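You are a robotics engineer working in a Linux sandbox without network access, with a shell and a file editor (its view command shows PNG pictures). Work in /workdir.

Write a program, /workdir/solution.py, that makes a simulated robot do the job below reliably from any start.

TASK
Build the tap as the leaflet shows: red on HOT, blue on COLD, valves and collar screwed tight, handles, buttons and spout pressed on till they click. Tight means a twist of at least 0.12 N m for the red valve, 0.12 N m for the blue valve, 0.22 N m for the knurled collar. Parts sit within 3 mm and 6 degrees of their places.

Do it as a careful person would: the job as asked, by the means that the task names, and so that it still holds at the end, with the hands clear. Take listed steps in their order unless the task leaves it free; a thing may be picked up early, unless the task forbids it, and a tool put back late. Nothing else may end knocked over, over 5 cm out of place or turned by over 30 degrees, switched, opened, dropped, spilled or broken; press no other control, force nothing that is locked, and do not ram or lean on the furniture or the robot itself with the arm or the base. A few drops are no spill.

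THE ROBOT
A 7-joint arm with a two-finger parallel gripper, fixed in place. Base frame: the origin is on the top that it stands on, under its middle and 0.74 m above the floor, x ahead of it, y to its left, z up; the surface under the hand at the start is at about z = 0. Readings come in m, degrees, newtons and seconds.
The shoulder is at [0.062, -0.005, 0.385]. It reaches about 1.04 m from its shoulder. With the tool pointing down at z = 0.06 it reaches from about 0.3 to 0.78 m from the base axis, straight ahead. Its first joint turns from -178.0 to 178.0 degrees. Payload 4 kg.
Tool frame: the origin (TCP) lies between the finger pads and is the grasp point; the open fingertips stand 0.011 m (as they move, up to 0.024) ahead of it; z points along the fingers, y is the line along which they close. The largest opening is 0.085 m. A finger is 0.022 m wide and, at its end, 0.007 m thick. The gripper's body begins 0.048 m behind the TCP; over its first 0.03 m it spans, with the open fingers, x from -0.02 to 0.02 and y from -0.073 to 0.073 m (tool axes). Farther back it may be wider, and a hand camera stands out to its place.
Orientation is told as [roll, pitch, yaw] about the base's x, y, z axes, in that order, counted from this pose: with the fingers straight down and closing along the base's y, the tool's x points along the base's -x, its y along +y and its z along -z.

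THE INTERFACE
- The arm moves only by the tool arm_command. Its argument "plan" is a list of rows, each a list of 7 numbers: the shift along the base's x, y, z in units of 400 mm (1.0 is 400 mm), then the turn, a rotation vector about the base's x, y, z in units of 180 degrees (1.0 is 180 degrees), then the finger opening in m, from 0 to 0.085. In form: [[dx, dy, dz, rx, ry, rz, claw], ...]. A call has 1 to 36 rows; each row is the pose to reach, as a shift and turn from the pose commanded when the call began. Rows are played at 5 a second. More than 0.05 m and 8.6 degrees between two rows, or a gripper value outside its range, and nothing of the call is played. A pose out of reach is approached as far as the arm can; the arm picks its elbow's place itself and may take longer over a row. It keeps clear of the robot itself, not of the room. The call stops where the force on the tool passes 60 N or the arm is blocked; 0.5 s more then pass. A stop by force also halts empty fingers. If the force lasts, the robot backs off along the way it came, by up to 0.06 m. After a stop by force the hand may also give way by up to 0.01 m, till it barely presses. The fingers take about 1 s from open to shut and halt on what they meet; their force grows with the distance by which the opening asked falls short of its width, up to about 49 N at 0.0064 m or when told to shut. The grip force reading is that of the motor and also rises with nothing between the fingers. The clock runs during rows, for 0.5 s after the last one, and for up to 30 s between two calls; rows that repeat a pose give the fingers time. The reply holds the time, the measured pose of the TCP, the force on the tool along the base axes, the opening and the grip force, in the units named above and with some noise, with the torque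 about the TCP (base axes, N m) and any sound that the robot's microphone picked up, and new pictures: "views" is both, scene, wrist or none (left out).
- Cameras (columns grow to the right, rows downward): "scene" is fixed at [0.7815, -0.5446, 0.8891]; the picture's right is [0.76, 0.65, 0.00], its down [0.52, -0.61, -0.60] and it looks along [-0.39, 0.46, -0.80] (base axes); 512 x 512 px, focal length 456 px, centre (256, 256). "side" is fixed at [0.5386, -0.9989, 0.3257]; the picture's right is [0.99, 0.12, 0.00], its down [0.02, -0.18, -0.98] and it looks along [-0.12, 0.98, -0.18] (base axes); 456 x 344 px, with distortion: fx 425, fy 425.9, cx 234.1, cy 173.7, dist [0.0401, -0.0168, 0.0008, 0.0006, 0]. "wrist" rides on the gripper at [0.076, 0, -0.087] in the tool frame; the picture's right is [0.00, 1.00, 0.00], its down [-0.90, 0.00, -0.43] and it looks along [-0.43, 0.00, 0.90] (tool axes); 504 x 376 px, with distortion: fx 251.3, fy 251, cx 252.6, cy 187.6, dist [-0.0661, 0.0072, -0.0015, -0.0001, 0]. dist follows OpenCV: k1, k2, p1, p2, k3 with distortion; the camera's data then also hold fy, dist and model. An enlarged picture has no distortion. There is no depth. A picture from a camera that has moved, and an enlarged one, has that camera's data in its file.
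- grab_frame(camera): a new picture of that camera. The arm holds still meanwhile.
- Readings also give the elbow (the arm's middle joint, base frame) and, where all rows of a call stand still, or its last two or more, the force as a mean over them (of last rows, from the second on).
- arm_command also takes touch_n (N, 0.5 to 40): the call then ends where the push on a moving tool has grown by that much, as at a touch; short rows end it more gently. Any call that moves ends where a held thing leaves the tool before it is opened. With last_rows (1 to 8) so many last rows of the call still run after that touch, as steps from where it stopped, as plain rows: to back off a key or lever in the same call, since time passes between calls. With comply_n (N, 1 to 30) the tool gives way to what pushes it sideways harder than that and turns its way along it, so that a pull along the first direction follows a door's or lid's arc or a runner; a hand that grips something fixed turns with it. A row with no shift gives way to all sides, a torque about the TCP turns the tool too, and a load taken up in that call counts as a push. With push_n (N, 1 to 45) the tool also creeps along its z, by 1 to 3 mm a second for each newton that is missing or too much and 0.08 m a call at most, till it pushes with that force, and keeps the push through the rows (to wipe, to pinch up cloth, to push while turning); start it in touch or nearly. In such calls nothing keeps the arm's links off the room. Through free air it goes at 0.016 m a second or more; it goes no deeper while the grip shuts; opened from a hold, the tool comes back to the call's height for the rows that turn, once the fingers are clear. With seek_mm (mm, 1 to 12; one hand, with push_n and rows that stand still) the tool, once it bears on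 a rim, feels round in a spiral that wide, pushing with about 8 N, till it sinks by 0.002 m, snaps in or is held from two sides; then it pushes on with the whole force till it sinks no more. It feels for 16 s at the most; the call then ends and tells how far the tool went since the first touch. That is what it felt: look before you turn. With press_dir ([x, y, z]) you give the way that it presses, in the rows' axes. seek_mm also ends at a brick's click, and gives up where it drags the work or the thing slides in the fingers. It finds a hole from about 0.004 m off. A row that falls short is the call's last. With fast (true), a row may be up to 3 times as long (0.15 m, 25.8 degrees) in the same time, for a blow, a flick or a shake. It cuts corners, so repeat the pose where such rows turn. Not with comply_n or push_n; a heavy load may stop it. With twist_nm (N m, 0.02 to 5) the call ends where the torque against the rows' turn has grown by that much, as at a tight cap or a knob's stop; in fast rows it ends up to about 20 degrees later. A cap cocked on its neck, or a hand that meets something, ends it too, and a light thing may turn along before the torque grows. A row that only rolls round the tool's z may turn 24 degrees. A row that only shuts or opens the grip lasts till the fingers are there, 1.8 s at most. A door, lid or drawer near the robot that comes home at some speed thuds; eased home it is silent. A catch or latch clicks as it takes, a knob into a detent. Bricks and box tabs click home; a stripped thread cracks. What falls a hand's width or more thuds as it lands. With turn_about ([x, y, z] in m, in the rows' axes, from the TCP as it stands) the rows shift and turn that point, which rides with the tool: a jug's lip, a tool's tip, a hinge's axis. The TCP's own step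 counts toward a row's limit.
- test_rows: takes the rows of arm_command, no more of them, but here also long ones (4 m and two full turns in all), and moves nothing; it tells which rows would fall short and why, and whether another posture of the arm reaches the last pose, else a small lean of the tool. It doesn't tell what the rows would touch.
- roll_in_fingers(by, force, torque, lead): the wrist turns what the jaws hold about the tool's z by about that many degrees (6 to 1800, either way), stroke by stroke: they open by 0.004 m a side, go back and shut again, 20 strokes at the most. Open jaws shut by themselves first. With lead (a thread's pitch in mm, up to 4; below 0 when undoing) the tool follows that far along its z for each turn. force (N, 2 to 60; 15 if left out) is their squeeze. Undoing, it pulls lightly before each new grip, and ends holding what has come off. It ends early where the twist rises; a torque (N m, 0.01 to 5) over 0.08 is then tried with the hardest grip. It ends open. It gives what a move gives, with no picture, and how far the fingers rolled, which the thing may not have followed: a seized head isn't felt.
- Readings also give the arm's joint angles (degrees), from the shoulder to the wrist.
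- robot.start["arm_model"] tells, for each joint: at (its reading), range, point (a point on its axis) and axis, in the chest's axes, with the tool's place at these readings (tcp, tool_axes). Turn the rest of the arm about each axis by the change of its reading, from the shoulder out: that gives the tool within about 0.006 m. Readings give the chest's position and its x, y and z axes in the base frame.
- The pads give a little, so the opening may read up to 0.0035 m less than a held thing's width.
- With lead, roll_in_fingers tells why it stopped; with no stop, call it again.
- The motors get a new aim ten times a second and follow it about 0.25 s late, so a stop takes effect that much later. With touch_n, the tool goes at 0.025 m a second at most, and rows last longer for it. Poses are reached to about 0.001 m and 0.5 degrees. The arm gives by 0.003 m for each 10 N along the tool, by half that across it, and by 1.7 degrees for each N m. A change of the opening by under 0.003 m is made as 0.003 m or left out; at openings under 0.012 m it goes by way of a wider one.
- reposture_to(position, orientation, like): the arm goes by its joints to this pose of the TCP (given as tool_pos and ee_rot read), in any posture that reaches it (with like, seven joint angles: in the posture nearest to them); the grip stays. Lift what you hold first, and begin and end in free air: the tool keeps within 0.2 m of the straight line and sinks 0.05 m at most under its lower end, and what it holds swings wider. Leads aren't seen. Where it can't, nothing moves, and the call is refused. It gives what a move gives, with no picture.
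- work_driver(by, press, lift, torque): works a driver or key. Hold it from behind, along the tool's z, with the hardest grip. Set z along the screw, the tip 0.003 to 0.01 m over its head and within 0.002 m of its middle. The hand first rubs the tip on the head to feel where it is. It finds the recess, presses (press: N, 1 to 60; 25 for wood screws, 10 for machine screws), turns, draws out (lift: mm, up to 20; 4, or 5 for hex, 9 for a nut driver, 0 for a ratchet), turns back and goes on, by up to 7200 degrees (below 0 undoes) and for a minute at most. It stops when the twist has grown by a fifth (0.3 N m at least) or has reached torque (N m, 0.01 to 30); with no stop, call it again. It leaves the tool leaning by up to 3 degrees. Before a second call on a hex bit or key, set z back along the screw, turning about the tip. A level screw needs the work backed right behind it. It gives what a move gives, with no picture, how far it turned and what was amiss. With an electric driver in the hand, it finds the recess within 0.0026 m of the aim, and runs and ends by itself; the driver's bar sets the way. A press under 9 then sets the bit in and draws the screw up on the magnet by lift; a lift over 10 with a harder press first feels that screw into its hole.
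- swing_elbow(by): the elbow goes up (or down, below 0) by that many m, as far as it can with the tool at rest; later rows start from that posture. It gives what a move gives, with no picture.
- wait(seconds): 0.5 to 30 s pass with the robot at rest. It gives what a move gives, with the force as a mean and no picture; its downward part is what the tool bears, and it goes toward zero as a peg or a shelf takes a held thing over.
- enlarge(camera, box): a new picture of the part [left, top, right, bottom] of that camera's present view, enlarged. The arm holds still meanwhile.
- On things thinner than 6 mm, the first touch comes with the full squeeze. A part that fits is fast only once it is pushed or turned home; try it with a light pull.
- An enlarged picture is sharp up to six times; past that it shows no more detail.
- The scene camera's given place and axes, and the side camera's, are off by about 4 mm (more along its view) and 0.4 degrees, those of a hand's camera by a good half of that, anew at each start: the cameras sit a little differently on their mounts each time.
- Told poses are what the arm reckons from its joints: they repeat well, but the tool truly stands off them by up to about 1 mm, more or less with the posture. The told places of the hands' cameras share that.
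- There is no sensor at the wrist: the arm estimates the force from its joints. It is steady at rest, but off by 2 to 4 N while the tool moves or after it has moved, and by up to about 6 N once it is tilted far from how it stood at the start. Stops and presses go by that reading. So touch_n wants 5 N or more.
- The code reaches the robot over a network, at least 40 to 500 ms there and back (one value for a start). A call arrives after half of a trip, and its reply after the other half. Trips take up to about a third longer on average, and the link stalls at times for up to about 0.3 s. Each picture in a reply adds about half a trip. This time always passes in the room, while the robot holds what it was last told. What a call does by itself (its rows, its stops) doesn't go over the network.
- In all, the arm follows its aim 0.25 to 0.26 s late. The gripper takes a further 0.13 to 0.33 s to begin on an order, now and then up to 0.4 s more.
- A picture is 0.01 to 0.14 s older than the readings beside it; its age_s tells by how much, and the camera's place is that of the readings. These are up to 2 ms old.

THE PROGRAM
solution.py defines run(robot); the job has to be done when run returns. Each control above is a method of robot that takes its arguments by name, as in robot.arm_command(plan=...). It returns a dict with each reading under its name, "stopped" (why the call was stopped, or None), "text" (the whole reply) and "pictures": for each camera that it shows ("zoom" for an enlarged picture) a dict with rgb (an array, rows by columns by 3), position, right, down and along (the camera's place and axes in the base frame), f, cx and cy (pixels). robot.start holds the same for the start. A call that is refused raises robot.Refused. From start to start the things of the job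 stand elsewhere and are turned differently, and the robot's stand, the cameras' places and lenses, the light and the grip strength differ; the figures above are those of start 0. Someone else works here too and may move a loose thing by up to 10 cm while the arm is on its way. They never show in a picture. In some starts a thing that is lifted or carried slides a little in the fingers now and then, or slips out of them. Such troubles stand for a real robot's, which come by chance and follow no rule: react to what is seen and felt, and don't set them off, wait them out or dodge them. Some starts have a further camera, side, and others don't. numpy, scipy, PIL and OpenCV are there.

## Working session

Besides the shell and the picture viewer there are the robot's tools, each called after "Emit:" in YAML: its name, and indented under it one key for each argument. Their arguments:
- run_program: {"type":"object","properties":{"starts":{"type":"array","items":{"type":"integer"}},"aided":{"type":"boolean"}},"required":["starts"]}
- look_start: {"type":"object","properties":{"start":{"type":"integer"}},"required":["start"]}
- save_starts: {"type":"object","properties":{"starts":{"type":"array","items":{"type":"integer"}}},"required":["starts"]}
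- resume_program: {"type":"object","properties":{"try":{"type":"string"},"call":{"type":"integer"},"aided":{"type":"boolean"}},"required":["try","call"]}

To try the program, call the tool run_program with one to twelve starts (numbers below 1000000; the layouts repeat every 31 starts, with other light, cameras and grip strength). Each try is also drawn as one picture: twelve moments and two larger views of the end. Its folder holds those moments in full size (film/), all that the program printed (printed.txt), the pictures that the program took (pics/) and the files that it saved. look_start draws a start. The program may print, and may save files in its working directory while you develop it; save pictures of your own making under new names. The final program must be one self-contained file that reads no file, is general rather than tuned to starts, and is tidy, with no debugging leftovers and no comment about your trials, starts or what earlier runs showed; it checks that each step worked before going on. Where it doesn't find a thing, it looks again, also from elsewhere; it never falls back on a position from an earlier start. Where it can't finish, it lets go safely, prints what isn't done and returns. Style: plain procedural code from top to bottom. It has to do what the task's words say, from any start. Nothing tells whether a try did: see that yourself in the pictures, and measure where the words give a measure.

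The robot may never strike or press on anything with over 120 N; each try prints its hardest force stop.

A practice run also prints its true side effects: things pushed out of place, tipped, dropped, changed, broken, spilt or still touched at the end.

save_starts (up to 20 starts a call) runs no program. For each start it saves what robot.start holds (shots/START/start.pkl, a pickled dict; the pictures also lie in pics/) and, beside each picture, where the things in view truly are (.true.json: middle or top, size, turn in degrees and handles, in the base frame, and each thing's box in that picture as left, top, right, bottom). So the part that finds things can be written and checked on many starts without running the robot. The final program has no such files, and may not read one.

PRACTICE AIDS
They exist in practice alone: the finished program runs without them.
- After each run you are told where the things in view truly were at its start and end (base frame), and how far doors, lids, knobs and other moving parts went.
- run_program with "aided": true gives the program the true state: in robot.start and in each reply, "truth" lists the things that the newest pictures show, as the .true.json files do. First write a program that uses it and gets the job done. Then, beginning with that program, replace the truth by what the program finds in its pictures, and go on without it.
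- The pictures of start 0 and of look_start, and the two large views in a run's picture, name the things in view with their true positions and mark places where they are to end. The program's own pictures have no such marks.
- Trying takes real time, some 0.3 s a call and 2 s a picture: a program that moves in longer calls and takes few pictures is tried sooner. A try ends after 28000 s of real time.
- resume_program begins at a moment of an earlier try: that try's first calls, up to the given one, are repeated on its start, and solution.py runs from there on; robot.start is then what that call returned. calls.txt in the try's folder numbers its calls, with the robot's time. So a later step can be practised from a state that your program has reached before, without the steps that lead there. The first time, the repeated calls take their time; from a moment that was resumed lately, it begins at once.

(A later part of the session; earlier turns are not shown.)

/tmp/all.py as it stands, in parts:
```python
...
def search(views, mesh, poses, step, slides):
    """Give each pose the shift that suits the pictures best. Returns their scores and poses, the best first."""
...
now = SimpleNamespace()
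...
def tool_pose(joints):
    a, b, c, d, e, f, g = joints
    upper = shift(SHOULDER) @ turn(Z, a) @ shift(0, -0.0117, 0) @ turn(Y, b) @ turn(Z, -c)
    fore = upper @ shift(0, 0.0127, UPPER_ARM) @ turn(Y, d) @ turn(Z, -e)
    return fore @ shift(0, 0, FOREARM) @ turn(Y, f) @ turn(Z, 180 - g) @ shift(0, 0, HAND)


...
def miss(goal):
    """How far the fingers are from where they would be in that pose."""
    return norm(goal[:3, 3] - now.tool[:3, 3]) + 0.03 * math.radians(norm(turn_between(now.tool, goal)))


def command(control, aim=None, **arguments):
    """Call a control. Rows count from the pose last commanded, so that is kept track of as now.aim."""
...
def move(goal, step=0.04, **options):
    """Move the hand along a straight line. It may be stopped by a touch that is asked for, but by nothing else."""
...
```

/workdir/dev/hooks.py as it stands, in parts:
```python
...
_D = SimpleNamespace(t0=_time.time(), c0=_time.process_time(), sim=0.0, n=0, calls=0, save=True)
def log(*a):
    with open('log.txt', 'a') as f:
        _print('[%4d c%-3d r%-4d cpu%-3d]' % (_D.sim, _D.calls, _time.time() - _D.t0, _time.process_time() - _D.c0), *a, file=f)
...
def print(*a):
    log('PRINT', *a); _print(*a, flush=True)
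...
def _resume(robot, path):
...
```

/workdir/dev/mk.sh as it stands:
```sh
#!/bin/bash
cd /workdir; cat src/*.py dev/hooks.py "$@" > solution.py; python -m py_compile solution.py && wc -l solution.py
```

```bash
cd /workdir && cat dev/L2.py; cat dev/sim.py; cat dev/ed.py
```

```text
import glob,json,sys,os,pickle,re,time
sys.path.insert(0,'/workdir/dev')
src=''.join(open(f).read() for f in sorted(glob.glob('/workdir/src/[a-y]_*.py')))
open('/tmp/all.py','w').write(src); exec(compile(src,'/tmp/all.py','exec'))
from PIL import Image
np.set_printoptions(precision=4,suppress=True,linewidth=200)
NOARM=block((0,1),(0,1),(-900,-899),PLAIN)
def rundir(r): return glob.glob('/workdir/runs/'+r+'*')[0]
def loadp(f):
    p=json.load(open(f.replace('.png','.json'))); p['rgb']=np.array(Image.open(f).convert('RGB')); return p
def load_state(r,tag=''):
    f=sorted(glob.glob(rundir(r)+'/state_'+tag+'*'))[0]
    vars(now).update(pickle.load(open(f,'rb'))); now.repeats=0; now.dice=np.random.default_rng(0)
    fresh={t.name:t for t in (*new_fixtures(),*new_parts())}
    for t in now.things:
        for k,v in vars(fresh[t.name]).items():
            if k not in ('pose','done','last_seen'): setattr(t,k,v)
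def V(r,n,cam=None):
    calls=[int(l.split()[0]) for l in open(rundir(r)+'/calls.txt') if 'enlarge' in l]
    p=loadp(sorted(glob.glob(rundir(r)+'/pics/*_zoom.png'),key=lambda f:int(os.path.basename(f).split('_')[0]))[calls.index(n)])
    cam=cam or ('scene' if p['rgb'].shape[0]==512 else 'wrist')
    c=now.cameras[cam]; v=new_view(p,camera_pose(p)@c.fix,c.grey,NOARM); v.camera=cam; return v
def thing(name): return [t for t in now.things if name in t.name][0]
def overlay(view,meshes,k=1,sp=3,cover=None):
    im=cv2.resize(view.rgb,None,fx=k,fy=k,interpolation=cv2.INTER_CUBIC)
    for m in meshes:
        pts,n=contour(view,m,sp,cover)
        if len(pts)==0: continue
        uv=pixels(view,pts); o,w=edge_offsets(view,uv,n,1.0)
        for (u,v),ww in zip(uv*k,w):
            cv2.circle(im,(int((u-.5)*16),int((v-.5)*16)),8,(0,255,0) if ww>0.4 else (255,0,255),-1,cv2.LINE_AA,4)
    return im
def montage(ims,out='/tmp/a.png',cols=3,labels=None):
    h=max(i.shape[0] for i in ims); w=max(i.shape[1] for i in ims)
    rows=(len(ims)+cols-1)//cols
    M=np.zeros((rows*h,cols*w,3),np.uint8)
    for k,i in enumerate(ims):
        if labels is not None:
            i=np.ascontiguousarray(i).copy(); cv2.putText(i,str(labels[k]),(4,16),0,0.5,(0,0,0),3); cv2.putText(i,str(labels[k]),(4,16),0,0.5,(255,255,0),1)
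        M[(k//cols)*h:(k//cols)*h+i.shape[0],(k%cols)*w:(k%cols)*w+i.shape[1]]=i
    Image.fromarray(M).save(out)
def P(pose):
    pose=inverse(now.tap.pose)@pose
    return '(%.1f %.1f %.1f | yaw %.1f tilt %.1f)' % (*(pose[:3, 3] / MM), heading(pose[:, 0]), angle_between(pose[:3, 2], Z))
def likes(r,word):
    out=[]
    for l in open(glob.glob(rundir(r)+'/log.txt')[0] if glob.glob(rundir(r)+'/log.txt') else rundir(r)+'/printed.txt'):
        m=re.search(r' c(\d+) .* like (\w+) (.*?) ([\d.]+) \(',l)
        if m and word in m[3]: out.append((int(m[1]),m[2],m[3],float(m[4])))
    return out
"""sim.py seed0 seed1 [drop] : run the real control flow on random layouts, with perfect sight and no physics"""
exec(open('/workdir/dev/L2.py').read())
import builtins, traceback, collections
BASES=[(-401,-312,-45),(-397,-316,0),(-350,290,45),(-449,289,45),(-398,-209,0),(397,-312,-135),(550,242,135),(-400,291,45),(496,-313,-135),(601,187,135),(-502,241,45),(-603,-207,0),(-453,243,45),(-503,193,45),(-401,-312,-45),(597,194,135)]
PLACES=np.load('/workdir/dev/places.npy'); W=SimpleNamespace(); HARD=int(os.environ.get('HARD',0))
def rest_of(part,pose):
    t=angle_between(pose[:3,2],Z)
    if part.kind=='spout' and t<20 and pose[2,3]>0: return pose
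    want={'button':(0,50,90,180),'liner':(0,82,180),'handle':(0,0,27,153,180),'valve':(90,),'spout':(90,)}.get(part.kind,(0,90,180))
    new=min(want,key=lambda w:abs(w-t)); ax=unit(np.cross(Z,pose[:3,2])+1e-9*X)
    if part.kind=='handle': new=0 if t<90 else 180
    att=turn(ax,new-t)@shift(-pose[:3,3])@pose
    if part.kind=='valve':
        k=min(range(0,60,2),key=lambda a:resting(part.solid,att@turn(Z,a),0)[2,3]); att=att@turn(Z,k)
    c=centre_of(part,pose); onb=(abs(carry(inverse(now.tap.pose),c)[:2])<(.14,.05)).all()
    return shift(c*(1,1,0)+Z*0.0205*onb)@resting(part.solid,att,0)
def free_pose(part,rng,rests,gap,box=((-.36,-.32),(.47,.22)),near=None):
    oth=obstacles(part); tree=KDTree(oth[:,:2]); tall=oth[oth[:,2]>.1][::10,:2]
    for _ in range(9000):
        p=carry(now.tap.pose,(*(PLACES[rng.integers(len(PLACES))]+rng.normal(0,.03,2)),0))*(1,1,0)
        if near is not None: p=near*(1,1,0)+np.append(rng.uniform(-.1,.1,2),0)
        if not .25<norm(p)<1.0 or not .17<p[0]<.95: continue
        if near is None and norm(p)>.87 and carry(inverse(now.tap.pose),p)[0]<-.2: continue
        if HARD and near is None and not (norm(p)<.36 or norm(p)>.88 or norm(tall-p[:2]).min()<.08): continue
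        if near is None and rng.random()>np.interp(norm(p),(.26,.35,.8,1),(.7,1,1,.4)): continue
        pose=shift(p)@turn(Z,rng.uniform(0,360))@rests[rng.integers(len(rests))]
        if tree.query(carry(pose,part.points)[:,:2])[0].min()>gap: return pose
def layout(seed):
    rng=np.random.default_rng(seed)
    load_state('032_start9','00')
    for t in now.things: t.pose=None; t.done=False; t.last_seen=None
    bx,by,yaw=BASES[rng.integers(len(BASES))]; b=np.array([bx,by,0])*MM+np.append(rng.uniform(-.02,.02,2),0)
    now.tap.pose=turn(Z,yaw)@shift(-b); T=now.tap.pose
    now.rack.pose=T@shift(-.17,-.125,0); now.holder.pose=T@shift(-.253,.052,0); now.parts[-1].pose=T@shift(-.253,.052,.0036)@turn(X,3)
    now.leaflet.pose=T@shift(rng.uniform(-.07,.07),rng.uniform(.25,.33),0)@turn(Z,rng.uniform(-15,15))
    for p in now.parts[:-1]: p.pose=free_pose(p,rng,p.rests,0.013)
    now.joints=np.array([0,20,0,95,0,65,0.]); now.tool=now.aim=tool_pose(now.joints); now.width=now.opening=0.085
    now.repeats=0; now.dice=np.random.default_rng(0); now.held=None; now.force=np.zeros(3); now.stop=None; now.clicked=False
    W.true={p.name:p.pose for p in now.parts}; W.rng=rng; W.grip=None; W.hits=[]; W.notes=[]; W.dropped=set()
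    return rng
TRUE_LOW,TRUE_HIGH=np.array([(-175,175),(-126,126),(-1,1),(2,145),(-175,175),(-117,117),(-175,175)]).T
def true_postures(tool):
    global JOINT_LOW,JOINT_HIGH
    a,b=JOINT_LOW,JOINT_HIGH; JOINT_LOW,JOINT_HIGH=TRUE_LOW,TRUE_HIGH
    try: return postures(tool)
    finally: JOINT_LOW,JOINT_HIGH=a,b
def watch(tool,joints):
    pts=np.concatenate([STAND]+[carry(t.pose if t.name not in W.true else W.true[t.name],t.points) for t in now.things if t is not W.part and t is not now.held])
    held,now.held=now.held,None; boxes=present_boxes(joints); now.held=held
    if clearance(tool,boxes,pts,MM)==0 and not W.pressing: W.hits.append('/'.join(f.name for f in traceback.extract_stack()[-7:-2]))
def command(control,aim=None,**k):
    now.stop=None; W.calls+=1
    if control=='reposture_to':
        for j in np.linspace(now.joints,np.array(k['like']),8): watch(tool_pose(j),j)
        now.joints=np.array(k['like']); now.tool=now.aim=aim
        if now.held and W.drop and now.held.name not in W.dropped and W.rng.random()<W.drop:
            p=now.held; W.dropped.add(p.name); pose=free_pose(p,W.rng,p.rests[:len(p.rests)*(p.kind!='spout')]+p.tumbles,0.002,near=aim[:3,3])
            if pose is not None:
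                W.true[p.name]=rest_of(p,pose) if p.kind=='valve' else pose; now.width=0; now.stop='left the tool'; W.notes.append('drop:%s'%p.kind)
    elif control=='roll_in_fingers': now.stop='twist'; W.true[W.part.name]=shift(0,0,0)@now.tap.pose@shift(W.part.x,0,W.part.home)@turn(Z,heading((inverse(now.tap.pose)@W.part.pose)[:,0]))
    elif 'push_n' in k:
        now.clicked=True
        if not now.held: W.true[W.part.name]=now.tap.pose@shift(W.part.x,0,W.part.home)@turn(Z,heading((inverse(now.tap.pose)@W.part.pose)[:,0]))
    else:
        if miss(aim)>1e-6:
            if k.get('touch_n') in (6,10) and now.held and (now.held.kind!='button' or k['touch_n']==6): aim=lifted(aim,3*MM)
            if k.get('touch_n')==6 and not now.held: aim=lifted(aim,8.5*MM)
            a=now.tool; sl,sp=aim[:3,3]-a[:3,3],turn_between(a,aim)
            for s in np.linspace(0,1,2+int(norm(sl)/0.02))[1:]:
                t=shift(s*sl)@turn_about(a[:3,3],sp,s)@a; ps=true_postures(t)
                if not ps: now.stop='out of reach'; W.notes.append('reach:'+'/'.join(f.name for f in traceback.extract_stack()[-4:-2])); now.aim=now.tool; return
                now.joints=min(ps,key=lambda p:joint_span(p,now.joints)); now.tool=now.aim=t; watch(t,now.joints)
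            if k.get('touch_n')==20: W.true[W.part.name]=shift(sl)@W.true[W.part.name]; W.notes.append('drag:'+W.part.kind)
        elif not now.held:
            fn=traceback.extract_stack()[-4].name
            now.width=W.grip.width if now.opening==0 and fn=='pick_up' else now.opening
            watch(now.tool,now.joints)
def wrap(name,after=None,before=None):
    f=globals()[name]
    def g(*a,**k):
        if before: before(*a,**k)
        r=f(*a,**k)
        if after: after(r,*a,**k)
        return r
    globals()[name]=g
wrap('plan_pick',lambda r,part:setattr(W,'grip',r))
wrap('winding_route',lambda r,*a:W.notes.append('rrt:%s'%(r and len(r))))
def _let(part,*a):
    pose=now.tool@now.hold
    if on_column(part,carry(pose,.03*Z)):
        W.true[part.name]=now.tap.pose@shift(part.x,0,part.home if part.kind=='spout' else part.landing)@turn(Z,heading((inverse(now.tap.pose)@pose)[:,0]))
    else: W.true[part.name]=rest_of(part,pose); W.notes.append('detour:'+part.kind)
wrap('let_go',None,_let)
wrap('fasten',lambda *a:setattr(W,'pressing',False),lambda *a:setattr(W,'pressing',True))
def look(name,point=None,window=0): return SimpleNamespace(pose=now.tool@now.cameras['wrist'].mount,camera=name)
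def examine(view,thing,poses,reach): return 0.9,W.true[thing.name]
def with_letter(view,part,pose): return pose
def measure_hold(part,more=()): check_hold(part); return True
def column_in(view,part): return now.tap.pose
def inspect(part): part.pose=W.true[part.name]; return True
def without_known(view,spared=()): return view
def search(views,mesh,poses,step,slides): return [(1,W.true[W.part.name])]
def refined(views,part,pose): return (0.9 if norm(centre_of(part,pose)-part.last_seen)<0.05 else 0),pose
def close_looks(view,thing,rests): yield view,None
def best_match(view,thing,poses,step,reach): return 0.9,W.true.get(thing.name,thing.pose)
def correct_camera(*a): return 1
def print(*a,**k): W.notes.append(' '.join(map(str,a)))
def one(seed,drop=0):
    layout(seed); W.drop=drop; W.calls=0; W.pressing=False; W.part=None; t=time.time(); ok=True
    try: measure_tap()
    except Mishap as e: W.notes.append('measure_tap: %s'%e); ok=False
    for part in now.parts:
        W.part=part; st=pickle.dumps((dict(vars(now)),dict(vars(W)))); t1=time.time()
        install(part)
        if time.time()-t1>40: W.notes.append('slow:%s:%d'%(part.kind,time.time()-t1))
        if not part.done:
            ok=False; open('/tmp/fails/%d_%d.pkl'%(seed,now.parts.index(part)),'wb').write(st); W.notes.append('FAILED %d_%d %s r=%.2f'%(seed,now.parts.index(part),part.name,norm(centre_of(part,W.true[part.name])[:2])))
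            now.held=None; part.done=True; part.pose=W.true[part.name]=now.tap.pose@shift(part.x,0,part.home)
            now.joints=np.array([0,20,0,95,0,65,0.]); now.tool=now.aim=tool_pose(now.joints); now.width=now.opening=0.085
    builtins.print(seed,'ok  ' if ok else 'FAIL','%ds %dc'%(time.time()-t,W.calls),dict(collections.Counter(W.notes)),'HITS %s'%dict(collections.Counter(W.hits)) if W.hits else '',flush=True)
def reload(tag):
    a,b=pickle.load(open('/tmp/fails/%s.pkl'%tag,'rb')); vars(now).update(a); vars(W).update(b); W.notes=[]; W.hits=[]
    fresh={t.name:t for t in (*new_fixtures(),*new_parts())}
    for t in now.things:
        for k,v in vars(fresh[t.name]).items():
            if k not in ('pose','done','last_seen'): setattr(t,k,v)
    W.part=thing(W.part.name); return W.part
os.makedirs('/tmp/fails',exist_ok=True)
if sys.argv[0].endswith('sim.py'):
    if sys.argv[1]=='again':
        for tag in sys.argv[2:]:
            part=reload(tag); t=time.time(); install(part); builtins.print(tag,part.name,'ok' if part.done else 'FAIL','%ds'%(time.time()-t),dict(collections.Counter(W.notes)),'HITS %s'%dict(collections.Counter(W.hits)) if W.hits else '',flush=True)
    else:
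        for seed in range(int(sys.argv[1]),int(sys.argv[2])): one(seed,float(sys.argv[3]) if len(sys.argv)>3 else 0)

import re
def sub(path, old, new, count=1):
    path='/workdir/src/'+path+('' if path.endswith('.py') else '.py')
    s=open(path).read()
    assert old in s, (path, old[:60])
    open(path,'w').write(s.replace(old,new) if count==0 else s.replace(old,new,count))
def swap(path, name, new):
    path='/workdir/src/'+path+('' if path.endswith('.py') else '.py')
    s=open(path).read()
    start=s.index('\ndef %s('%name)+1
    m=re.search(r'\n\n\n(?=\S)', s[start:])
    end=start+m.start() if m else len(s.rstrip('\n'))
    if new.strip(): open(path,'w').write(s[:start]+new.strip('\n')+s[end:])
    else: open(path,'w').write((s[:start]+s[end+3:]) if m else s[:start].rstrip('\n')+'\n')
```

```bash
cd /workdir && grep -m3 reposture runs/038_start34/calls.txt | cut -c1-400; cat > /tmp/r.py <<'E'
import glob,re,numpy as np
np.set_printoptions(linewidth=200)
for f in sorted(glob.glob('/workdir/runs/0[23]*/log.txt')):
    prev=None
    for l in open(f):
        m=re.search(r'\. (\w+) .* J \[([^\]]*)\]',l)
        if m:
            j=np.array(m[2].split(),int)
            if m[1]=='repos' and prev is not None and (j[5]*prev[5]<=0 or abs(j[4])>85): print(f.split('/')[-2],l[1:10],'ok ',prev,j)
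            prev=j
        m=re.search(r'REFUSED \[([^\]]*)\]',l)
        if m: print(f.split('/')[-2],l[1:10],'REF',prev,np.array(m[1].split(),float).astype(int))
E
python /tmp/r.py | tail -150
```

```text
7 22.9 s reposture_to
13 32.6 s reposture_to
18 41.7 s reposture_to
029_start7  660 c301 ok  [  21   37   -4  101 -156  -36  -75] [  18   38   -5   98 -101   -9   -8]
029_start7  665 c302 ok  [  18   38   -5   98 -101   -9   -8] [ 16  40  -3  94 -49  19  61]
029_start8  755 c318 ok  [ 14  36   8 103  -7  41 -49] [ 30  45   5  94 -50  -7  -3]
029_start8  758 c319 ok  [ 30  45   5  94 -50  -7  -3] [ 46  55  -1  84 -98 -56  50]
029_start8  773 c328 ok  [ 45  54  -1  85 -97 -55  49] [  46   53    0   96 -100  -58   37]
029_start8  774 c329 ok  [  46   53    0   96 -100  -58   37] [  47   52    1  105 -104  -62   26]
029_start8  794 c340 ok  [ 31  46   1  96 -52  -5 -16] [ 15  42   0  86   0  52 -59]
032_start10  293 c118 ok  [-20  59   8  72 -58  30 -73] [-12  56   2  94 -98  -8 -97]
032_start11   74 c59  ok  [ 30  33   0 126  49  17   2] [ 15  27  -2 127  88 -22  -3]
032_start11   77 c60  ok  [ 15  27  -2 127  88 -22  -3] [  4  30   0 129 124 -34  -6]
032_start11   79 c61  ok  [  4  30   0 129 124 -34  -6] [ -6  33   2 131 159 -45  -9]
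032_start4  126 c65  ok  [ 40  48   0 101  -8  16 -40] [ 45  49   0 119 -16 -19   6]
032_start4  146 c73  ok  [ 48  37   5 120 -18  -7   7] [ 30  34   3 124 -34   9  11]
032_start4  346 c114 ok  [21 53  0 82 44  7 -2] [  4  52  -2 102  67 -25  -4]
032_start4  349 c115 ok  [  4  52  -2 102  67 -25  -4] [-12  51  -2 123  89 -58  -8]
032_start4  371 c127 ok  [  7  42  -1 111  47  -8  15] [26 40  0 99  0 41 47]
032_start9  129 c68  ok  [ 28  46  -2 118  75  25  11] [ 17  41   1 120  79  -1   7]
032_start9  131 c69  ok  [ 17  41   1 120  79  -1   7] [  4  36   0 122  90 -25  -3]
032_start9  134 c70  ok  [  4  36   0 122  90 -25  -3] [-32  39   0 130 106 -40 -18]
032_start9  153 c80  ok  [-17  35   0 124  57  -5  17] [ -1  31  -1 118   1  30  58]
032_start9  348 c121 ok  [ -6  44  -2 100 -44   8  -4] [  7  48   1 110 -63 -25   2]
032_start9  372 c134 ok  [  2  45   0 105 -46  -6 -13] [-13  44   1  90  -1  46 -47]
033_start10  287 c115 ok  [-20  59   8  72 -58  30 -73] [ -13   56    0   94 -100  -10  -95]
033_start10  298 c122 ok  [ -14   56    0   94 -102   -8  -93] [ -9  50   1 104 -92 -21 -71]
033_start10  324 c137 ok  [-11  38   0 116 -30 -10 -20] [-27  41   1  96  -1  43 -31]
033_start11   70 c49  ok  [ 37  34  -2 105 -55  28  -9] [  41   42   -2  141 -113  -14  -16]
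033_start11   97 c57  ok  [  24   27  -24  139 -138  -34    9] [  16   35  -14  114 -140  -24   16]
033_start11   99 c58  ok  [  16   35  -14  114 -140  -24   16] [  10   42   -3   90 -143  -13   24]
033_start11  101 c59  ok  [  10   42   -3   90 -143  -13   24] [   4   50   -5   85 -148  -33   34]
033_start11  102 c60  ok  [   4   50   -5   85 -148  -33   34] [   0   57   -4   81 -158  -51   47]
033_start11  117 c68  ok  [  -3   57   -9   81 -152  -52   42] [  -7   38   -5  103 -155  -28  123]
033_start11  123 c72  ok  [ -12   31  -11   99 -157  -41  127] [ -11   35  -10   97 -104  -13  123]
033_start11  127 c73  ok  [ -11   35  -10   97 -104  -13  123] [ -7  38  -3  95 -55  17 122]
033_start11  580 c229 ok  [ 30  87   1  24  14  25 -21] [ 21  63   0  72  29  -1 -18]
033_start11  595 c238 ok  [ 14  45   2 119  46 -33 -18] [20 40  0 97 22 11  2]
033_start11  666 c284 REF [  6  56  -2  80 -53  24 131] [ 12  55  -1  78 -95  -5 118]
033_start11  672 c289 REF [ 19  55  12  78 -84   3 100] [  17   54    0   76 -137  -34  106]
033_start11  681 c295 ok  [ 48  72  71  78 -65  44  -1] [ 43  65  47  76 -98   9  23]
033_start11  681 c295 REF [ 43  65  47  76 -98   9  23] [  38   59   24   73 -131  -26   46]
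033_start11  689 c301 ok  [  33   58   14   73 -118  -31   39] [  32   52   -2   71 -162  -62   69]
033_start11  702 c311 ok  [  26   47  -14   64 -156  -76   64] [  25   48  -10   68 -103  -32   10]
033_start11  706 c312 ok  [  25   48  -10   68 -103  -32   10] [ 26  49  -4  71 -52  13 -44]
033_start12   82 c60  ok  [  2  44   0 110  -5  24 -21] [ -2  41  -2 118  10  -4  -4]
033_start12  105 c74  ok  [  8  38   0 113  33  -8  20] [25 42  0 95  0 43 36]
033_start13  109 c63  ok  [-45  60  -2  82 -61  59 124] [-56  63   0  90 -92  55 149]
033_start13  293 c106 ok  [-16  65  -1  74   2   4  -2] [-16  61   0 114   0 -54   0]
033_start13  312 c110 ok  [-16  61   0 114   0 -54   0] [-18  67   0  74  -1   3  11]
033_start13  374 c137 ok  [  2  45   0 109 -19  11  48] [  5  49   1 126 -34 -25   5]
033_start13  389 c145 ok  [  9  42   7 126 -37 -15   8] [ -8  42   4 125 -31   4  10]
033_start13  398 c148 ok  [-45  50   0 125 -63  42   6] [ -62   59    1  125 -105   63    4]
033_start13 1268 c470 ok  [ -4  50   1  86  85  40 -65] [ -6  48   1  97 101  43 -48]
033_start13 1270 c471 ok  [ -6  48   1  97 101  43 -48] [-10  47   0 109 118  46 -31]
033_start13 1272 c472 ok  [-10  47   0 109 118  46 -31] [-14  45   0 120 134  50 -14]
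033_start13 1274 c473 ok  [-14  45   0 120 134  50 -14] [-17  44  -1 132 150  53   3]
033_start13 1355 c502 ok  [-14  60  -5 142 150  82  -7] [-18  54  -1 118  99  74  46]
033_start13 1535 c581 ok  [ -6  50   0  87 -13  31   1] [-11  42   1 109 -17  -6  -1]
033_start13 1581 c601 ok  [-16  30   2 127 -41 -17  -8] [-17  29  -1 123 -54   0 -20]
033_start13 1583 c602 ok  [-17  29  -1 123 -54   0 -20] [-17  35   0 119 -62  17 -39]
033_start13 1640 c620 ok  [-14  46   0 103  30  10 -36] [-20  57   0 126  60 -46   7]
033_start13 1656 c628 ok  [-24  33  -6 127  86 -36 -26] [-23  29  -2 126  98 -21 -13]
033_start13 1658 c629 ok  [-23  29  -2 126  98 -21 -13] [-22  24   0 125 107  -6   3]
033_start13 1660 c630 ok  [-22  24   0 125 107  -6   3] [-21  27   0 124 118  10  17]
033_start13 1662 c631 ok  [-21  27   0 124 118  10  17] [-21  31  -1 124 135  26  25]
033_start13 1690 c645 ok  [-22  34  -8 133 137  38  19] [-24  37  -5 112  91  47 -27]
037_start10  296 c116 ok  [-19  59   9  72 -58  30 -73] [ -14   56   -1   94 -100  -10  -94]
037_start10  308 c123 ok  [ -13   56    2   94 -102   -7  -93] [ -8  50   2 105 -92 -21 -71]
037_start10  334 c138 ok  [-11  38   0 116 -29 -10 -21] [-27  41   1  96  -1  43 -31]
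037_start15   66 c46  ok  [ 48  49   0 105  -8  23  16] [ 52  40   2 141 -38 -30  -2]
037_start15   78 c55  ok  [ 40  38   1 137 -43  -5  -4] [ 30  38   1 134 -49  19  -4]
037_start15  254 c93  ok  [ 13  53   1  95 -57  12 -53] [ 23  54   1  98 -62 -13 -40]
037_start15  277 c107 ok  [ 44  48   0  96 -48  -2  -6] [ 30  49   0  79   0  52 -44]
037_start15  616 c265 ok  [ 12  54   0  92 -54   9  60] [ 21  52   0 102 -87 -11  64]
037_start15  618 c266 ok  [ 21  52   0 102 -87 -11  64] [  30   50    0   91 -124  -32   72]
037_start15  621 c267 ok  [  30   50    0   91 -124  -32   72] [  36   48   -4   80 -158  -54   78]
037_start15  633 c276 ok  [  33   48   -9   78 -155  -58   74] [  31   48   -7   78 -100  -21   20]
037_start15  636 c277 ok  [  31   48   -7   78 -100  -21   20] [ 31  48  -3  78 -52  17 -30]
038_start31  249 c105 ok  [-48  46  -1 107  25  11  37] [-56  49  -2 122  51 -23 -13]
038_start31  265 c113 ok  [-60  43  -7 123  57 -17 -19] [-44  42  -4 120  37   7 -11]
038_start31  449 c152 ok  [ 19  40   0 115  -1  10 -37] [ -1  42   0 107   7   0 -24]
038_start31  451 c153 ok  [ -1  42   0 107   7   0 -24] [-22  45  -1 100   5  20  -2]
038_start32  142 c70  ok  [ 22  36  -2 107   2  37  84] [ 21  42  -1 123  -8   0  47]
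038_start32  145 c71  ok  [ 21  42  -1 123  -8   0  47] [ 20  48   0 140  -6 -38  -1]
038_start32  162 c80  ok  [ 20  39   1 138 -14  -6  -6] [ 17  38   0 136 -32  18   0]
038_start32  167 c82  ok  [ 16  38   0 135 -47  42   1] [ 10  52  -1 130 -86  52   2]
038_start32  387 c132 ok  [ 25  42   0 122 -12   1  41] [ 28  49   0 138 -23 -37  -5]
038_start32  405 c141 ok  [ 24  39   3 130 -36  -4 -10] [ 16  39  -1 124 -54  17 -12]
038_start32  750 c279 ok  [ 34  41  -1 112  27  20  27] [ 33  42  -1 138  53 -14   1]
038_start32  761 c286 REF [  2  33 -42 136  50  13   2] [ 21  32 -21 128 100  -8 -38]
038_start32  767 c291 REF [  9  36 -38 128  59   2   4] [ 39  30   0 120 149 -29 -78]
038_start32  839 c337 ok  [ 24  46  -1 104   7  20  23] [ 32  40   0 135   1 -25  -1]
038_start32  850 c342 ok  [  7  50  -2 119  56 -38  -5] [-13  66   1 104 110 -63 -11]
038_start32  866 c349 ok  [  6  36 -12 124  87 -14 -44] [  1  57  -5  92 111 -52 -39]
038_start32  869 c350 ok  [  1  57  -5  92 111 -52 -39] [ -5  77  -1  60 136 -88 -34]
038_start32  880 c353 ok  [ -5  77  -1  60 136 -88 -34] [  0  68   0  61  90 -36 -22]
038_start32  883 c354 ok  [  0  68   0  61  90 -36 -22] [  5  59   1  62  44  15 -10]
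038_start33   72 c52  ok  [ -7  37   1 107  30  18 -10] [-40  50  -2 116  65 -20 -25]
038_start33   91 c60  ok  [-46  45 -12 116  78 -12 -37] [-27  44  -6 112  67  11 -23]
038_start33  305 c115 ok  [-4 48  0 99 28 15 31] [-10  50   1 115  61 -20 -28]
038_start33  322 c123 ok  [-10  50   2 115  59 -22 -26] [-14  40   0  99   5  30 -28]
038_start34  307 c101 ok  [ 30  37  33 115 -33  37 -66] [ 27  42   1 139 -54 -15  -7]
038_start34  325 c108 ok  [ 27  42   0 139 -56 -16  -6] [ 11  45  -1  98 -36  34  18]
038_start34  541 c167 REF [ 19  55   2  75 -53   6  15] [  29   28    0  128 -116  -32   48]
038_start35  114 c65  ok  [ 41  48   1 101  -9  16 -39] [ 44  50   0 119 -18 -19   8]
038_start35  153 c86  ok  [ 39  49  -1  97 -25  17  70] [ 43  50   1 114 -51 -17  24]
038_start35  173 c94  ok  [ 50  45  10 115 -57 -10  27] [ 39  46   7 112 -59  12  24]
038_start35  382 c133 ok  [ 57  30   0 119   6   4   2] [ 60  41   0 117 -46 -28   8]
038_start35  385 c134 ok  [ 60  41   0 117 -46 -28   8] [ 62  52   1 116 -99 -60  13]
038_start35  404 c146 ok  [ 44  43   0 108 -50 -10 -18] [ 26  40   1  99  -1  41 -54]
038_start36  105 c61  ok  [-10  39   1 114 -66  11 -15] [  10   39    1  116 -104  -32   -8]
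038_start36  107 c62  ok  [  10   39    1  116 -104  -32   -8] [ 28  47   0 118 -92 -46  -2]
038_start36  129 c77  ok  [ 31  44   1 105 -44  -5 -12] [ 14  44   1  89  -1  46 -43]
038_start36  391 c124 ok  [-19  40   0 112  40  11 -13] [-34  41  -1 120  75 -26 -12]
038_start36  394 c125 ok  [-34  41  -1 120  75 -26 -12] [-47  42  -1 127 112 -63 -12]
038_start36  414 c138 ok  [-23  37   0 123  57 -17  23] [ -1  32  -1 118   2  30  58]
038_start37   78 c51  ok  [-38  38   1 106   5  14   0] [-41  49  -1 120  12 -19  -3]
038_start37   92 c59  ok  [-44  38  -6 119  14  -6  -4] [-34  42  -4 114  32  10   6]
038_start37   98 c62  ok  [-11  52   0 103  70  40  23] [-1 57  1 97 90 56 31]
038_start38  105 c60  ok  [ -8  50  -3 101  80   5  46] [-18  52  -2 103  98 -21  25]
038_start38  107 c61  ok  [-18  52  -2 103  98 -21  25] [-26  53   0 104 116 -48   3]
038_start38  109 c62  ok  [-26  53   0 104 116 -48   3] [-36  54   1 106 133 -73 -17]
038_start38  126 c73  ok  [-35  54   2 105 133 -74 -17] [-23  46   0 110  88 -40  17]
038_start38  133 c75  ok  [-10  38   1 116  47  -6  48] [  2  30   0 121   0  28  86]
038_start38  288 c100 ok  [-44  46   2 104  -1  28 -21] [-35  42   0 110  19  -1 -10]
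038_start38  315 c114 ok  [ -2  46  -2 106  36  -3  24] [16 40 -1 90  1 50 44]
038_start39  154 c87  ok  [  0  43   2 111  75  18   4] [ -3  46   0 110  74  -4  -3]
038_start39  175 c99  ok  [ -9  47  -3 108  85 -51 -30] [ 5 50 -2 87 47  4  1]
038_start39  824 c349 ok  [ 15  37   9 103  -8  41 -56] [ 31  46   6  93 -51  -6  -6]
038_start39  828 c350 ok  [ 31  46   6  93 -51  -6  -6] [ 46  55   0  84 -97 -56  50]
038_start39  840 c358 ok  [ 45  53   1  88 -94 -52  47] [  47   52    0  105 -103  -62   26]
038_start39  859 c370 ok  [ 30  47   0  96 -54  -5 -14] [ 15  42   0  86   0  53 -59]
038_start40  121 c74  ok  [  2  46   2 110  -6   9 -78] [-13  48  -1 104 -13  -2 -81]
038_start40  123 c75  ok  [-13  48  -1 104 -13  -2 -81] [-26  50   0  99  -8  16 -95]
038_start40  194 c100 ok  [-32  48   0 104  47   3  31] [-36  41  -1 120  66 -27  18]
038_start40  196 c101 ok  [-36  41  -1 120  66 -27  18] [-42  46  -2 123  87 -43   8]
038_start40  198 c102 ok  [-42  46  -2 123  87 -43   8] [-47  51  -1 126 108 -60  -3]
038_start40  219 c113 ok  [-23  38   0 123  56 -16  26] [ -1  32  -2 118   2  30  60]
038_start40  376 c138 ok  [-37  46   0 101  32   6  -8] [-42  49   0 110  57 -26  -9]
038_start40  399 c150 ok  [-32  45  -2 105  40  -5  17] [-14  44   0  89   0  47  44]
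038_start41  290 c113 ok  [-20  59   8  72 -58  30 -73] [ -13   56    0   94 -100   -9  -94]
038_start41  301 c120 ok  [ -13   56    0   94 -100   -8  -95] [ -8  50   1 104 -90 -21 -73]
038_start41  326 c136 ok  [-11  38   0 115 -32  -8 -16] [-27  41   1  96  -1  43 -30]
038_start41  511 c186 ok  [ -7  45  -4 140  77  47  -8] [ -6  35  -1 130 110  38  21]
038_start42   88 c55  ok  [ 28  22  -1 136 -57  18  -8] [  41   42   -2  142 -112  -14  -17]
038_start42  132 c63  ok  [  23   28  -25  139 -137  -34    7] [  16   36  -15  114 -140  -24   15]
038_start42  134 c64  ok  [  16   36  -15  114 -140  -24   15] [  11   42   -2   90 -147  -13   27]
038_start42  136 c65  ok  [  11   42   -2   90 -147  -13   27] [   4   49   -4   86 -151  -32   35]
038_start42  144 c70  ok  [   2   42   -8   83 -153  -42   40] [  -2   45   -5   81 -102   -9   26]
038_start42  147 c71  ok  [  -2   45   -5   81 -102   -9   26] [ -6  47  -3  78 -52  22  14]
038_start42  652 c264 ok  [ 30  86  -1  25  18  25 -23] [ 22  62   0  72  26  -1 -15]
038_start42  665 c273 ok  [ 16  44   3 120  46 -34 -19] [20 39  0 97 23 10  0]
```

```bash
cd /workdir && cat > /tmp/t.py <<'E'
def run(robot):
    import glob
    _resume(robot, glob.glob('/workdir/runs/038_start34/state_02_*')[0]); _D.calls = 167
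    now.opening = 0
    def go(j, like=True):
        j = np.array(j, float); tool = tool_pose(j)
        o = Rotation.from_matrix(tool[:3, :3] * [-1, 1, -1]).as_euler('xyz', degrees=True)
        try:
            t0 = _D.sim
            command('reposture_to', tool, position=tool[:3, 3].tolist(), orientation=o.tolist(), like=j.tolist())
            print('ok ', j.round(), now.joints, round(_D.sim - t0, 1))
            return True
        except Mishap as e:
            print('REF', j.round(), e)
    a, b = now.joints.copy(), np.array([29, 28, 0, 128, -116, -32, 48.])
    print(a)
    go(b)
    for s in (0.5, 1): go(a + s * (b - a))
    for s in (0.5, 0): go(a + s * (b - a))
    for s in (0.25, 0.5, 0.75, 1): go(a + s * (b - a))
    go(a)
    go(b)
    go(a + 0.9 * (b - a))
    go(a)
    for step in np.linspace(a, b, 6)[1:]:
        move(tool_pose(step)); print('move', now.joints)
        command('swing_elbow', now.aim, by=0.2); print('elbow', now.joints, now.stop, miss(tool_pose(step)), _D.reply['text'][-300:].replace('\n', ' | '))
E
dev/mk.sh /tmp/t.py
```

```text
1948 solution.py
```

Emit:
resume_program:
  try: "038_start34"
  call: 167

```text
start 34: the program ran to its end; ended at 576 s after 23 calls; force stops 0; side effects: mixer cold shroud is still touched; picture: runs/039_start34/film.png
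truly, at the start (base frame, m): valve shroud middle [0.65, 0.143, 0.01], turned -94.0 degrees; valve shroud middle [0.93, 0.114, 0.01], turned -148.0 degrees; white spout liner middle [0.524, 0.276, 0.016], turned 42.0 degrees; red valve middle [0.613, -0.178, 0.012], turned 103.0 degrees; red cross handle middle [0.593, 0.334, 0.011], turned 58.0 degrees; red index button middle [0.682, 0.333, 0.008], turned 125.0 degrees; blue valve middle [0.377, 0.077, 0.012], turned -35.0 degrees; blue cross handle middle [0.464, 0.222, 0.011], turned 8.0 degrees; blue index button middle [0.729, 0.253, 0.008], turned -79.0 degrees; knurled collar middle [0.638, 0.396, 0.012], turned -142.0 degrees; swan neck spout middle [0.349, -0.066, 0.081], turned 45.0 degrees; leaflet middle [0.29, 0.314, 0.133], turned 44.0 degrees
truly, at the end (base frame, m): valve shroud middle [0.65, 0.143, 0.01], turned -94.0 degrees; valve shroud middle [0.455, 0.046, 0.183], turned 170.0 degrees; white spout liner middle [0.524, 0.276, 0.016], turned 42.0 degrees; red valve middle [0.46, 0.049, 0.078], turned -149.0 degrees; red cross handle middle [0.593, 0.334, 0.011], turned 58.0 degrees; red index button middle [0.682, 0.333, 0.008], turned 125.0 degrees; blue valve middle [0.587, 0.177, 0.078], turned 0.0 degrees; blue cross handle middle [0.464, 0.222, 0.011], turned 8.0 degrees; blue index button middle [0.729, 0.253, 0.008], turned -79.0 degrees; knurled collar middle [0.638, 0.396, 0.012], turned -142.0 degrees; swan neck spout middle [0.349, -0.066, 0.081], turned 45.0 degrees; leaflet middle [0.29, 0.314, 0.133], turned 44.0 degrees
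  48.] [  28.4   27.9   -0.7  128.  -115.8  -32.2   47.9] 1.2
ok  [  28.   31.    0.  123. -110.  -28.   45.] [  28.4   30.7    0.7  122.9 -109.7  -27.7   44.4] 1.2
REF [ 19.  55.   2.  75. -53.   6.  15.] reposture_to was refused: it found no way there; nothing moved
move [ 19.3  50.   -2.   85.9 -76.4  -3.3  33.4]
elbow [ 19.5  49.9  -1.7  86.  -76.5  -3.2  33.4] None 0.0004991946625092026 0.01, 0.02] | gripper_width: 0.0367 | finger_force: 41.9 | joint angles: [19.5, 49.9, -1.7, 86.0, -76.5, -3.2, 33.4] | elbow: [0.365, 0.1019, 0.656] | out of reach, approached as far as the arm can: row 1 | chest position: [-0.0001, -0.0001, 0.385] | chest axes: [[1.0, 0.0, 0.0], [0.0, 1.0, 0.0], [0.0, 0.0, 1.0]]
move [ 22.1  44.3  -0.9  96.4 -79.9 -10.3  30.2]
elbow [ 22.1  44.4  -0.9  96.4 -79.9 -10.2  30.3] None 0.000525986636979217 , -0.01] | gripper_width: 0.0367 | finger_force: 41.9 | joint angles: [22.1, 44.4, -0.9, 96.4, -79.9, -10.2, 30.3] | elbow: [0.3349, 0.1051, 0.6861] | out of reach, approached as far as the arm can: row 1 | chest position: [-0.0001, -0.0001, 0.385] | chest axes: [[1.0, 0.0, 0.0], [0.0, 1.0, 0.0], [0.0, 0.0, 1.0]]
move [ 24.9  38.8   0.5 107.5 -88.5 -16.6  32.4]
elbow [ 24.9  38.9   0.5 107.3 -88.6 -16.6  32.6] None 0.0003382154507692727 7, -0.13] | gripper_width: 0.0367 | finger_force: 41.7 | joint angles: [24.9, 38.9, 0.5, 107.3, -88.6, -16.6, 32.6] | elbow: [0.3021, 0.1059, 0.712] | out of reach, approached as far as the arm can: row 1 | chest position: [-0.0001, -0.0001, 0.385] | chest axes: [[1.0, 0.0, 0.0], [0.0, 1.0, 0.0], [0.0, 0.0, 1.0]]
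move [  25.7   33.4   -1.6  117.4 -102.8  -25.4   40.9]
elbow [  25.6   33.5   -1.7  117.4 -102.8  -25.4   41. ] None 0.0002670348383110156 5, 0.01] | gripper_width: 0.0367 | finger_force: 41.9 | joint angles: [25.6, 33.5, -1.7, 117.4, -102.8, -25.4, 41.0] | elbow: [0.2722, 0.095, 0.736] | out of reach, approached as far as the arm can: row 1 | chest position: [-0.0001, -0.0001, 0.385] | chest axes: [[1.0, 0.0, 0.0], [0.0, 1.0, 0.0], [0.0, 0.0, 1.0]]
move [  25.3   28.    -4.7  128.2 -113.6  -33.6   45.7]
elbow [  25.3   28.1   -4.8  128.1 -113.7  -33.7   45.8] None 0.000517184672587336  0.09] | gripper_width: 0.0367 | finger_force: 41.3 | joint angles: [25.3, 28.1, -4.8, 128.1, -113.7, -33.7, 45.8] | elbow: [0.2409, 0.0801, 0.7561] | out of reach, approached as far as the arm can: row 1 | chest position: [-0.0001, -0.0001, 0.385] | chest axes: [[1.0, 0.0, 0.0], [0.0, 1.0, 0.0], [0.0, 0.0, 1.0]]
```

```bash
cd /workdir && cut -c1-150 runs/039_start34/printed.txt | head -18; grep "\. " runs/039_start34/log.txt | cut -c1-170 | head -14
```

```text
[ 19.3  55.3   1.5  75.4 -53.3   6.   14.8]
REF [  29.   28.    0.  128. -116.  -32.   48.] reposture_to was refused: it found no way there; nothing moved
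ok  [ 24.  42.   1. 102. -85. -13.  31.] [ 24.8  41.6   1.9 101.9 -84.6 -12.2  31.3] 544.6
ok  [  29.   28.    0.  128. -116.  -32.   48.] [  28.9   28.    -0.4  127.9 -116.2  -32.5   48.1] 2.6
ok  [ 24.  42.   1. 102. -85. -13.  31.] [ 24.7  41.7   1.6 101.7 -85.  -12.8  31.3] 2.5
ok  [ 19.  55.   2.  75. -53.   6.  15.] [ 19.2  55.3   1.4  75.6 -56.8   5.8  18.2] 2.6
ok  [ 22.  48.   1.  89. -69.  -4.  23.] [ 21.9  48.5   1.5  88.5 -68.7  -3.2  22.7] 1.7
ok  [ 24.  42.   1. 102. -85. -13.  31.] [ 24.5  41.5   1.5 102.  -82.9 -12.5  29.2] 1.8
ok  [  27.   35.    0.  115. -100.  -22.   40.] [ 26.1  34.9  -0.5 115.1 -99.  -23.1  38.2] 1.7
ok  [  29.   28.    0.  128. -116.  -32.   48.] [  28.4   27.9   -0.7  128.  -115.9  -32.3   47.9] 1.8
REF [ 19.  55.   2.  75. -53.   6.  15.] reposture_to was refused: it found no way there; nothing moved
ok  [  29.   28.    0.  128. -116.  -32.   48.] [  28.4   27.9   -0.7  128.  -115.8  -32.2   47.9] 1.2
ok  [  28.   31.    0.  123. -110.  -28.   45.] [  28.4   30.7    0.7  122.9 -109.7  -27.7   44.4] 1.2
REF [ 19.  55.   2.  75. -53.   6.  15.] reposture_to was refused: it found no way there; nothing moved
move [ 19.3  50.   -2.   85.9 -76.4  -3.3  33.4]
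elbow [ 19.5  49.9  -1.7  86.  -76.5  -3.2  33.4] None 0.0004991946625092026 0.01, 0.02] | gripper_width: 0.0367 | finger_force: 41.9 | joint angles: 
move [ 22.1  44.3  -0.9  96.4 -79.9 -10.3  30.2]
elbow [ 22.1  44.4  -0.9  96.4 -79.9 -10.2  30.3] None 0.000525986636979217 , -0.01] | gripper_width: 0.0367 | finger_force: 41.9 | joint angles: [22.
[   0 c167 r356  cpu0  ] PRINT [ 19.3  55.3   1.5  75.4 -53.3   6.   14.8]
[   0 c167 r357  cpu0  ]    REFUSED [  29.   28.    0.  128. -116.  -32.   48.] it found no way there; nothing moved
[   0 c167 r357  cpu0  ] PRINT REF [  29.   28.    0.  128. -116.  -32.   48.] reposture_to was refused: it found no way there; nothing moved
[ 544 c168 r359  cpu0  ]    . repos 0 (173.7 -55.6 209.6 | yaw -86.4 tilt 39.8) w36.7 F [ 1.3  1.5 -0.5] J [ 25  42   2 102 -85 -12  31]  
[ 544 c168 r359  cpu0  ] PRINT ok  [ 24.  42.   1. 102. -85. -13.  31.] [ 24.8  41.6   1.9 101.9 -84.6 -12.2  31.3] 544.6
[ 547 c169 r361  cpu0  ]    . repos 0 (-95.1 8.0 201.2 | yaw -90.4 tilt 29.8) w36.7 F [ 0.6  1.7 -0.2] J [  29   28    0  128 -116  -32   48]  
[ 547 c169 r361  cpu0  ] PRINT ok  [  29.   28.    0.  128. -116.  -32.   48.] [  28.9   28.    -0.4  127.9 -116.2  -32.5   48.1] 2.6
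[ 549 c170 r363  cpu0  ]    . repos 0 (174.5 -56.4 209.6 | yaw -86.8 tilt 39.9) w36.7 F [-0.8  1.   0.2] J [ 25  42   2 102 -85 -13  31]  
[ 549 c170 r363  cpu0  ] PRINT ok  [ 24.  42.   1. 102. -85. -13.  31.] [ 24.7  41.7   1.6 101.7 -85.  -12.8  31.3] 2.5
[ 552 c171 r366  cpu0  ]    . repos 0 (322.6 -93.1 203.5 | yaw -73.3 tilt 46.0) w36.7 F [2.1 2.1 0.2] J [ 19  55   1  76 -57   6  18]  
[ 552 c171 r366  cpu0  ] PRINT ok  [ 19.  55.   2.  75. -53.   6.  15.] [ 19.2  55.3   1.4  75.6 -56.8   5.8  18.2] 2.6
[ 554 c172 r367  cpu0  ]    . repos 0 (265.0 -74.0 212.9 | yaw -80.8 tilt 44.3) w36.7 F [ 0.5  1.3 -1.4] J [ 22  48   2  88 -69  -3  23]  
[ 554 c172 r367  cpu0  ] PRINT ok  [ 22.  48.   1.  89. -69.  -4.  23.] [ 21.9  48.5   1.5  88.5 -68.7  -3.2  22.7] 1.7
[ 555 c173 r369  cpu0  ]    . repos 0 (173.7 -56.0 210.6 | yaw -87.1 tilt 40.0) w36.7 F [-0.5  1.6 -0.2] J [ 24  42   2 102 -83 -12  29]  
```

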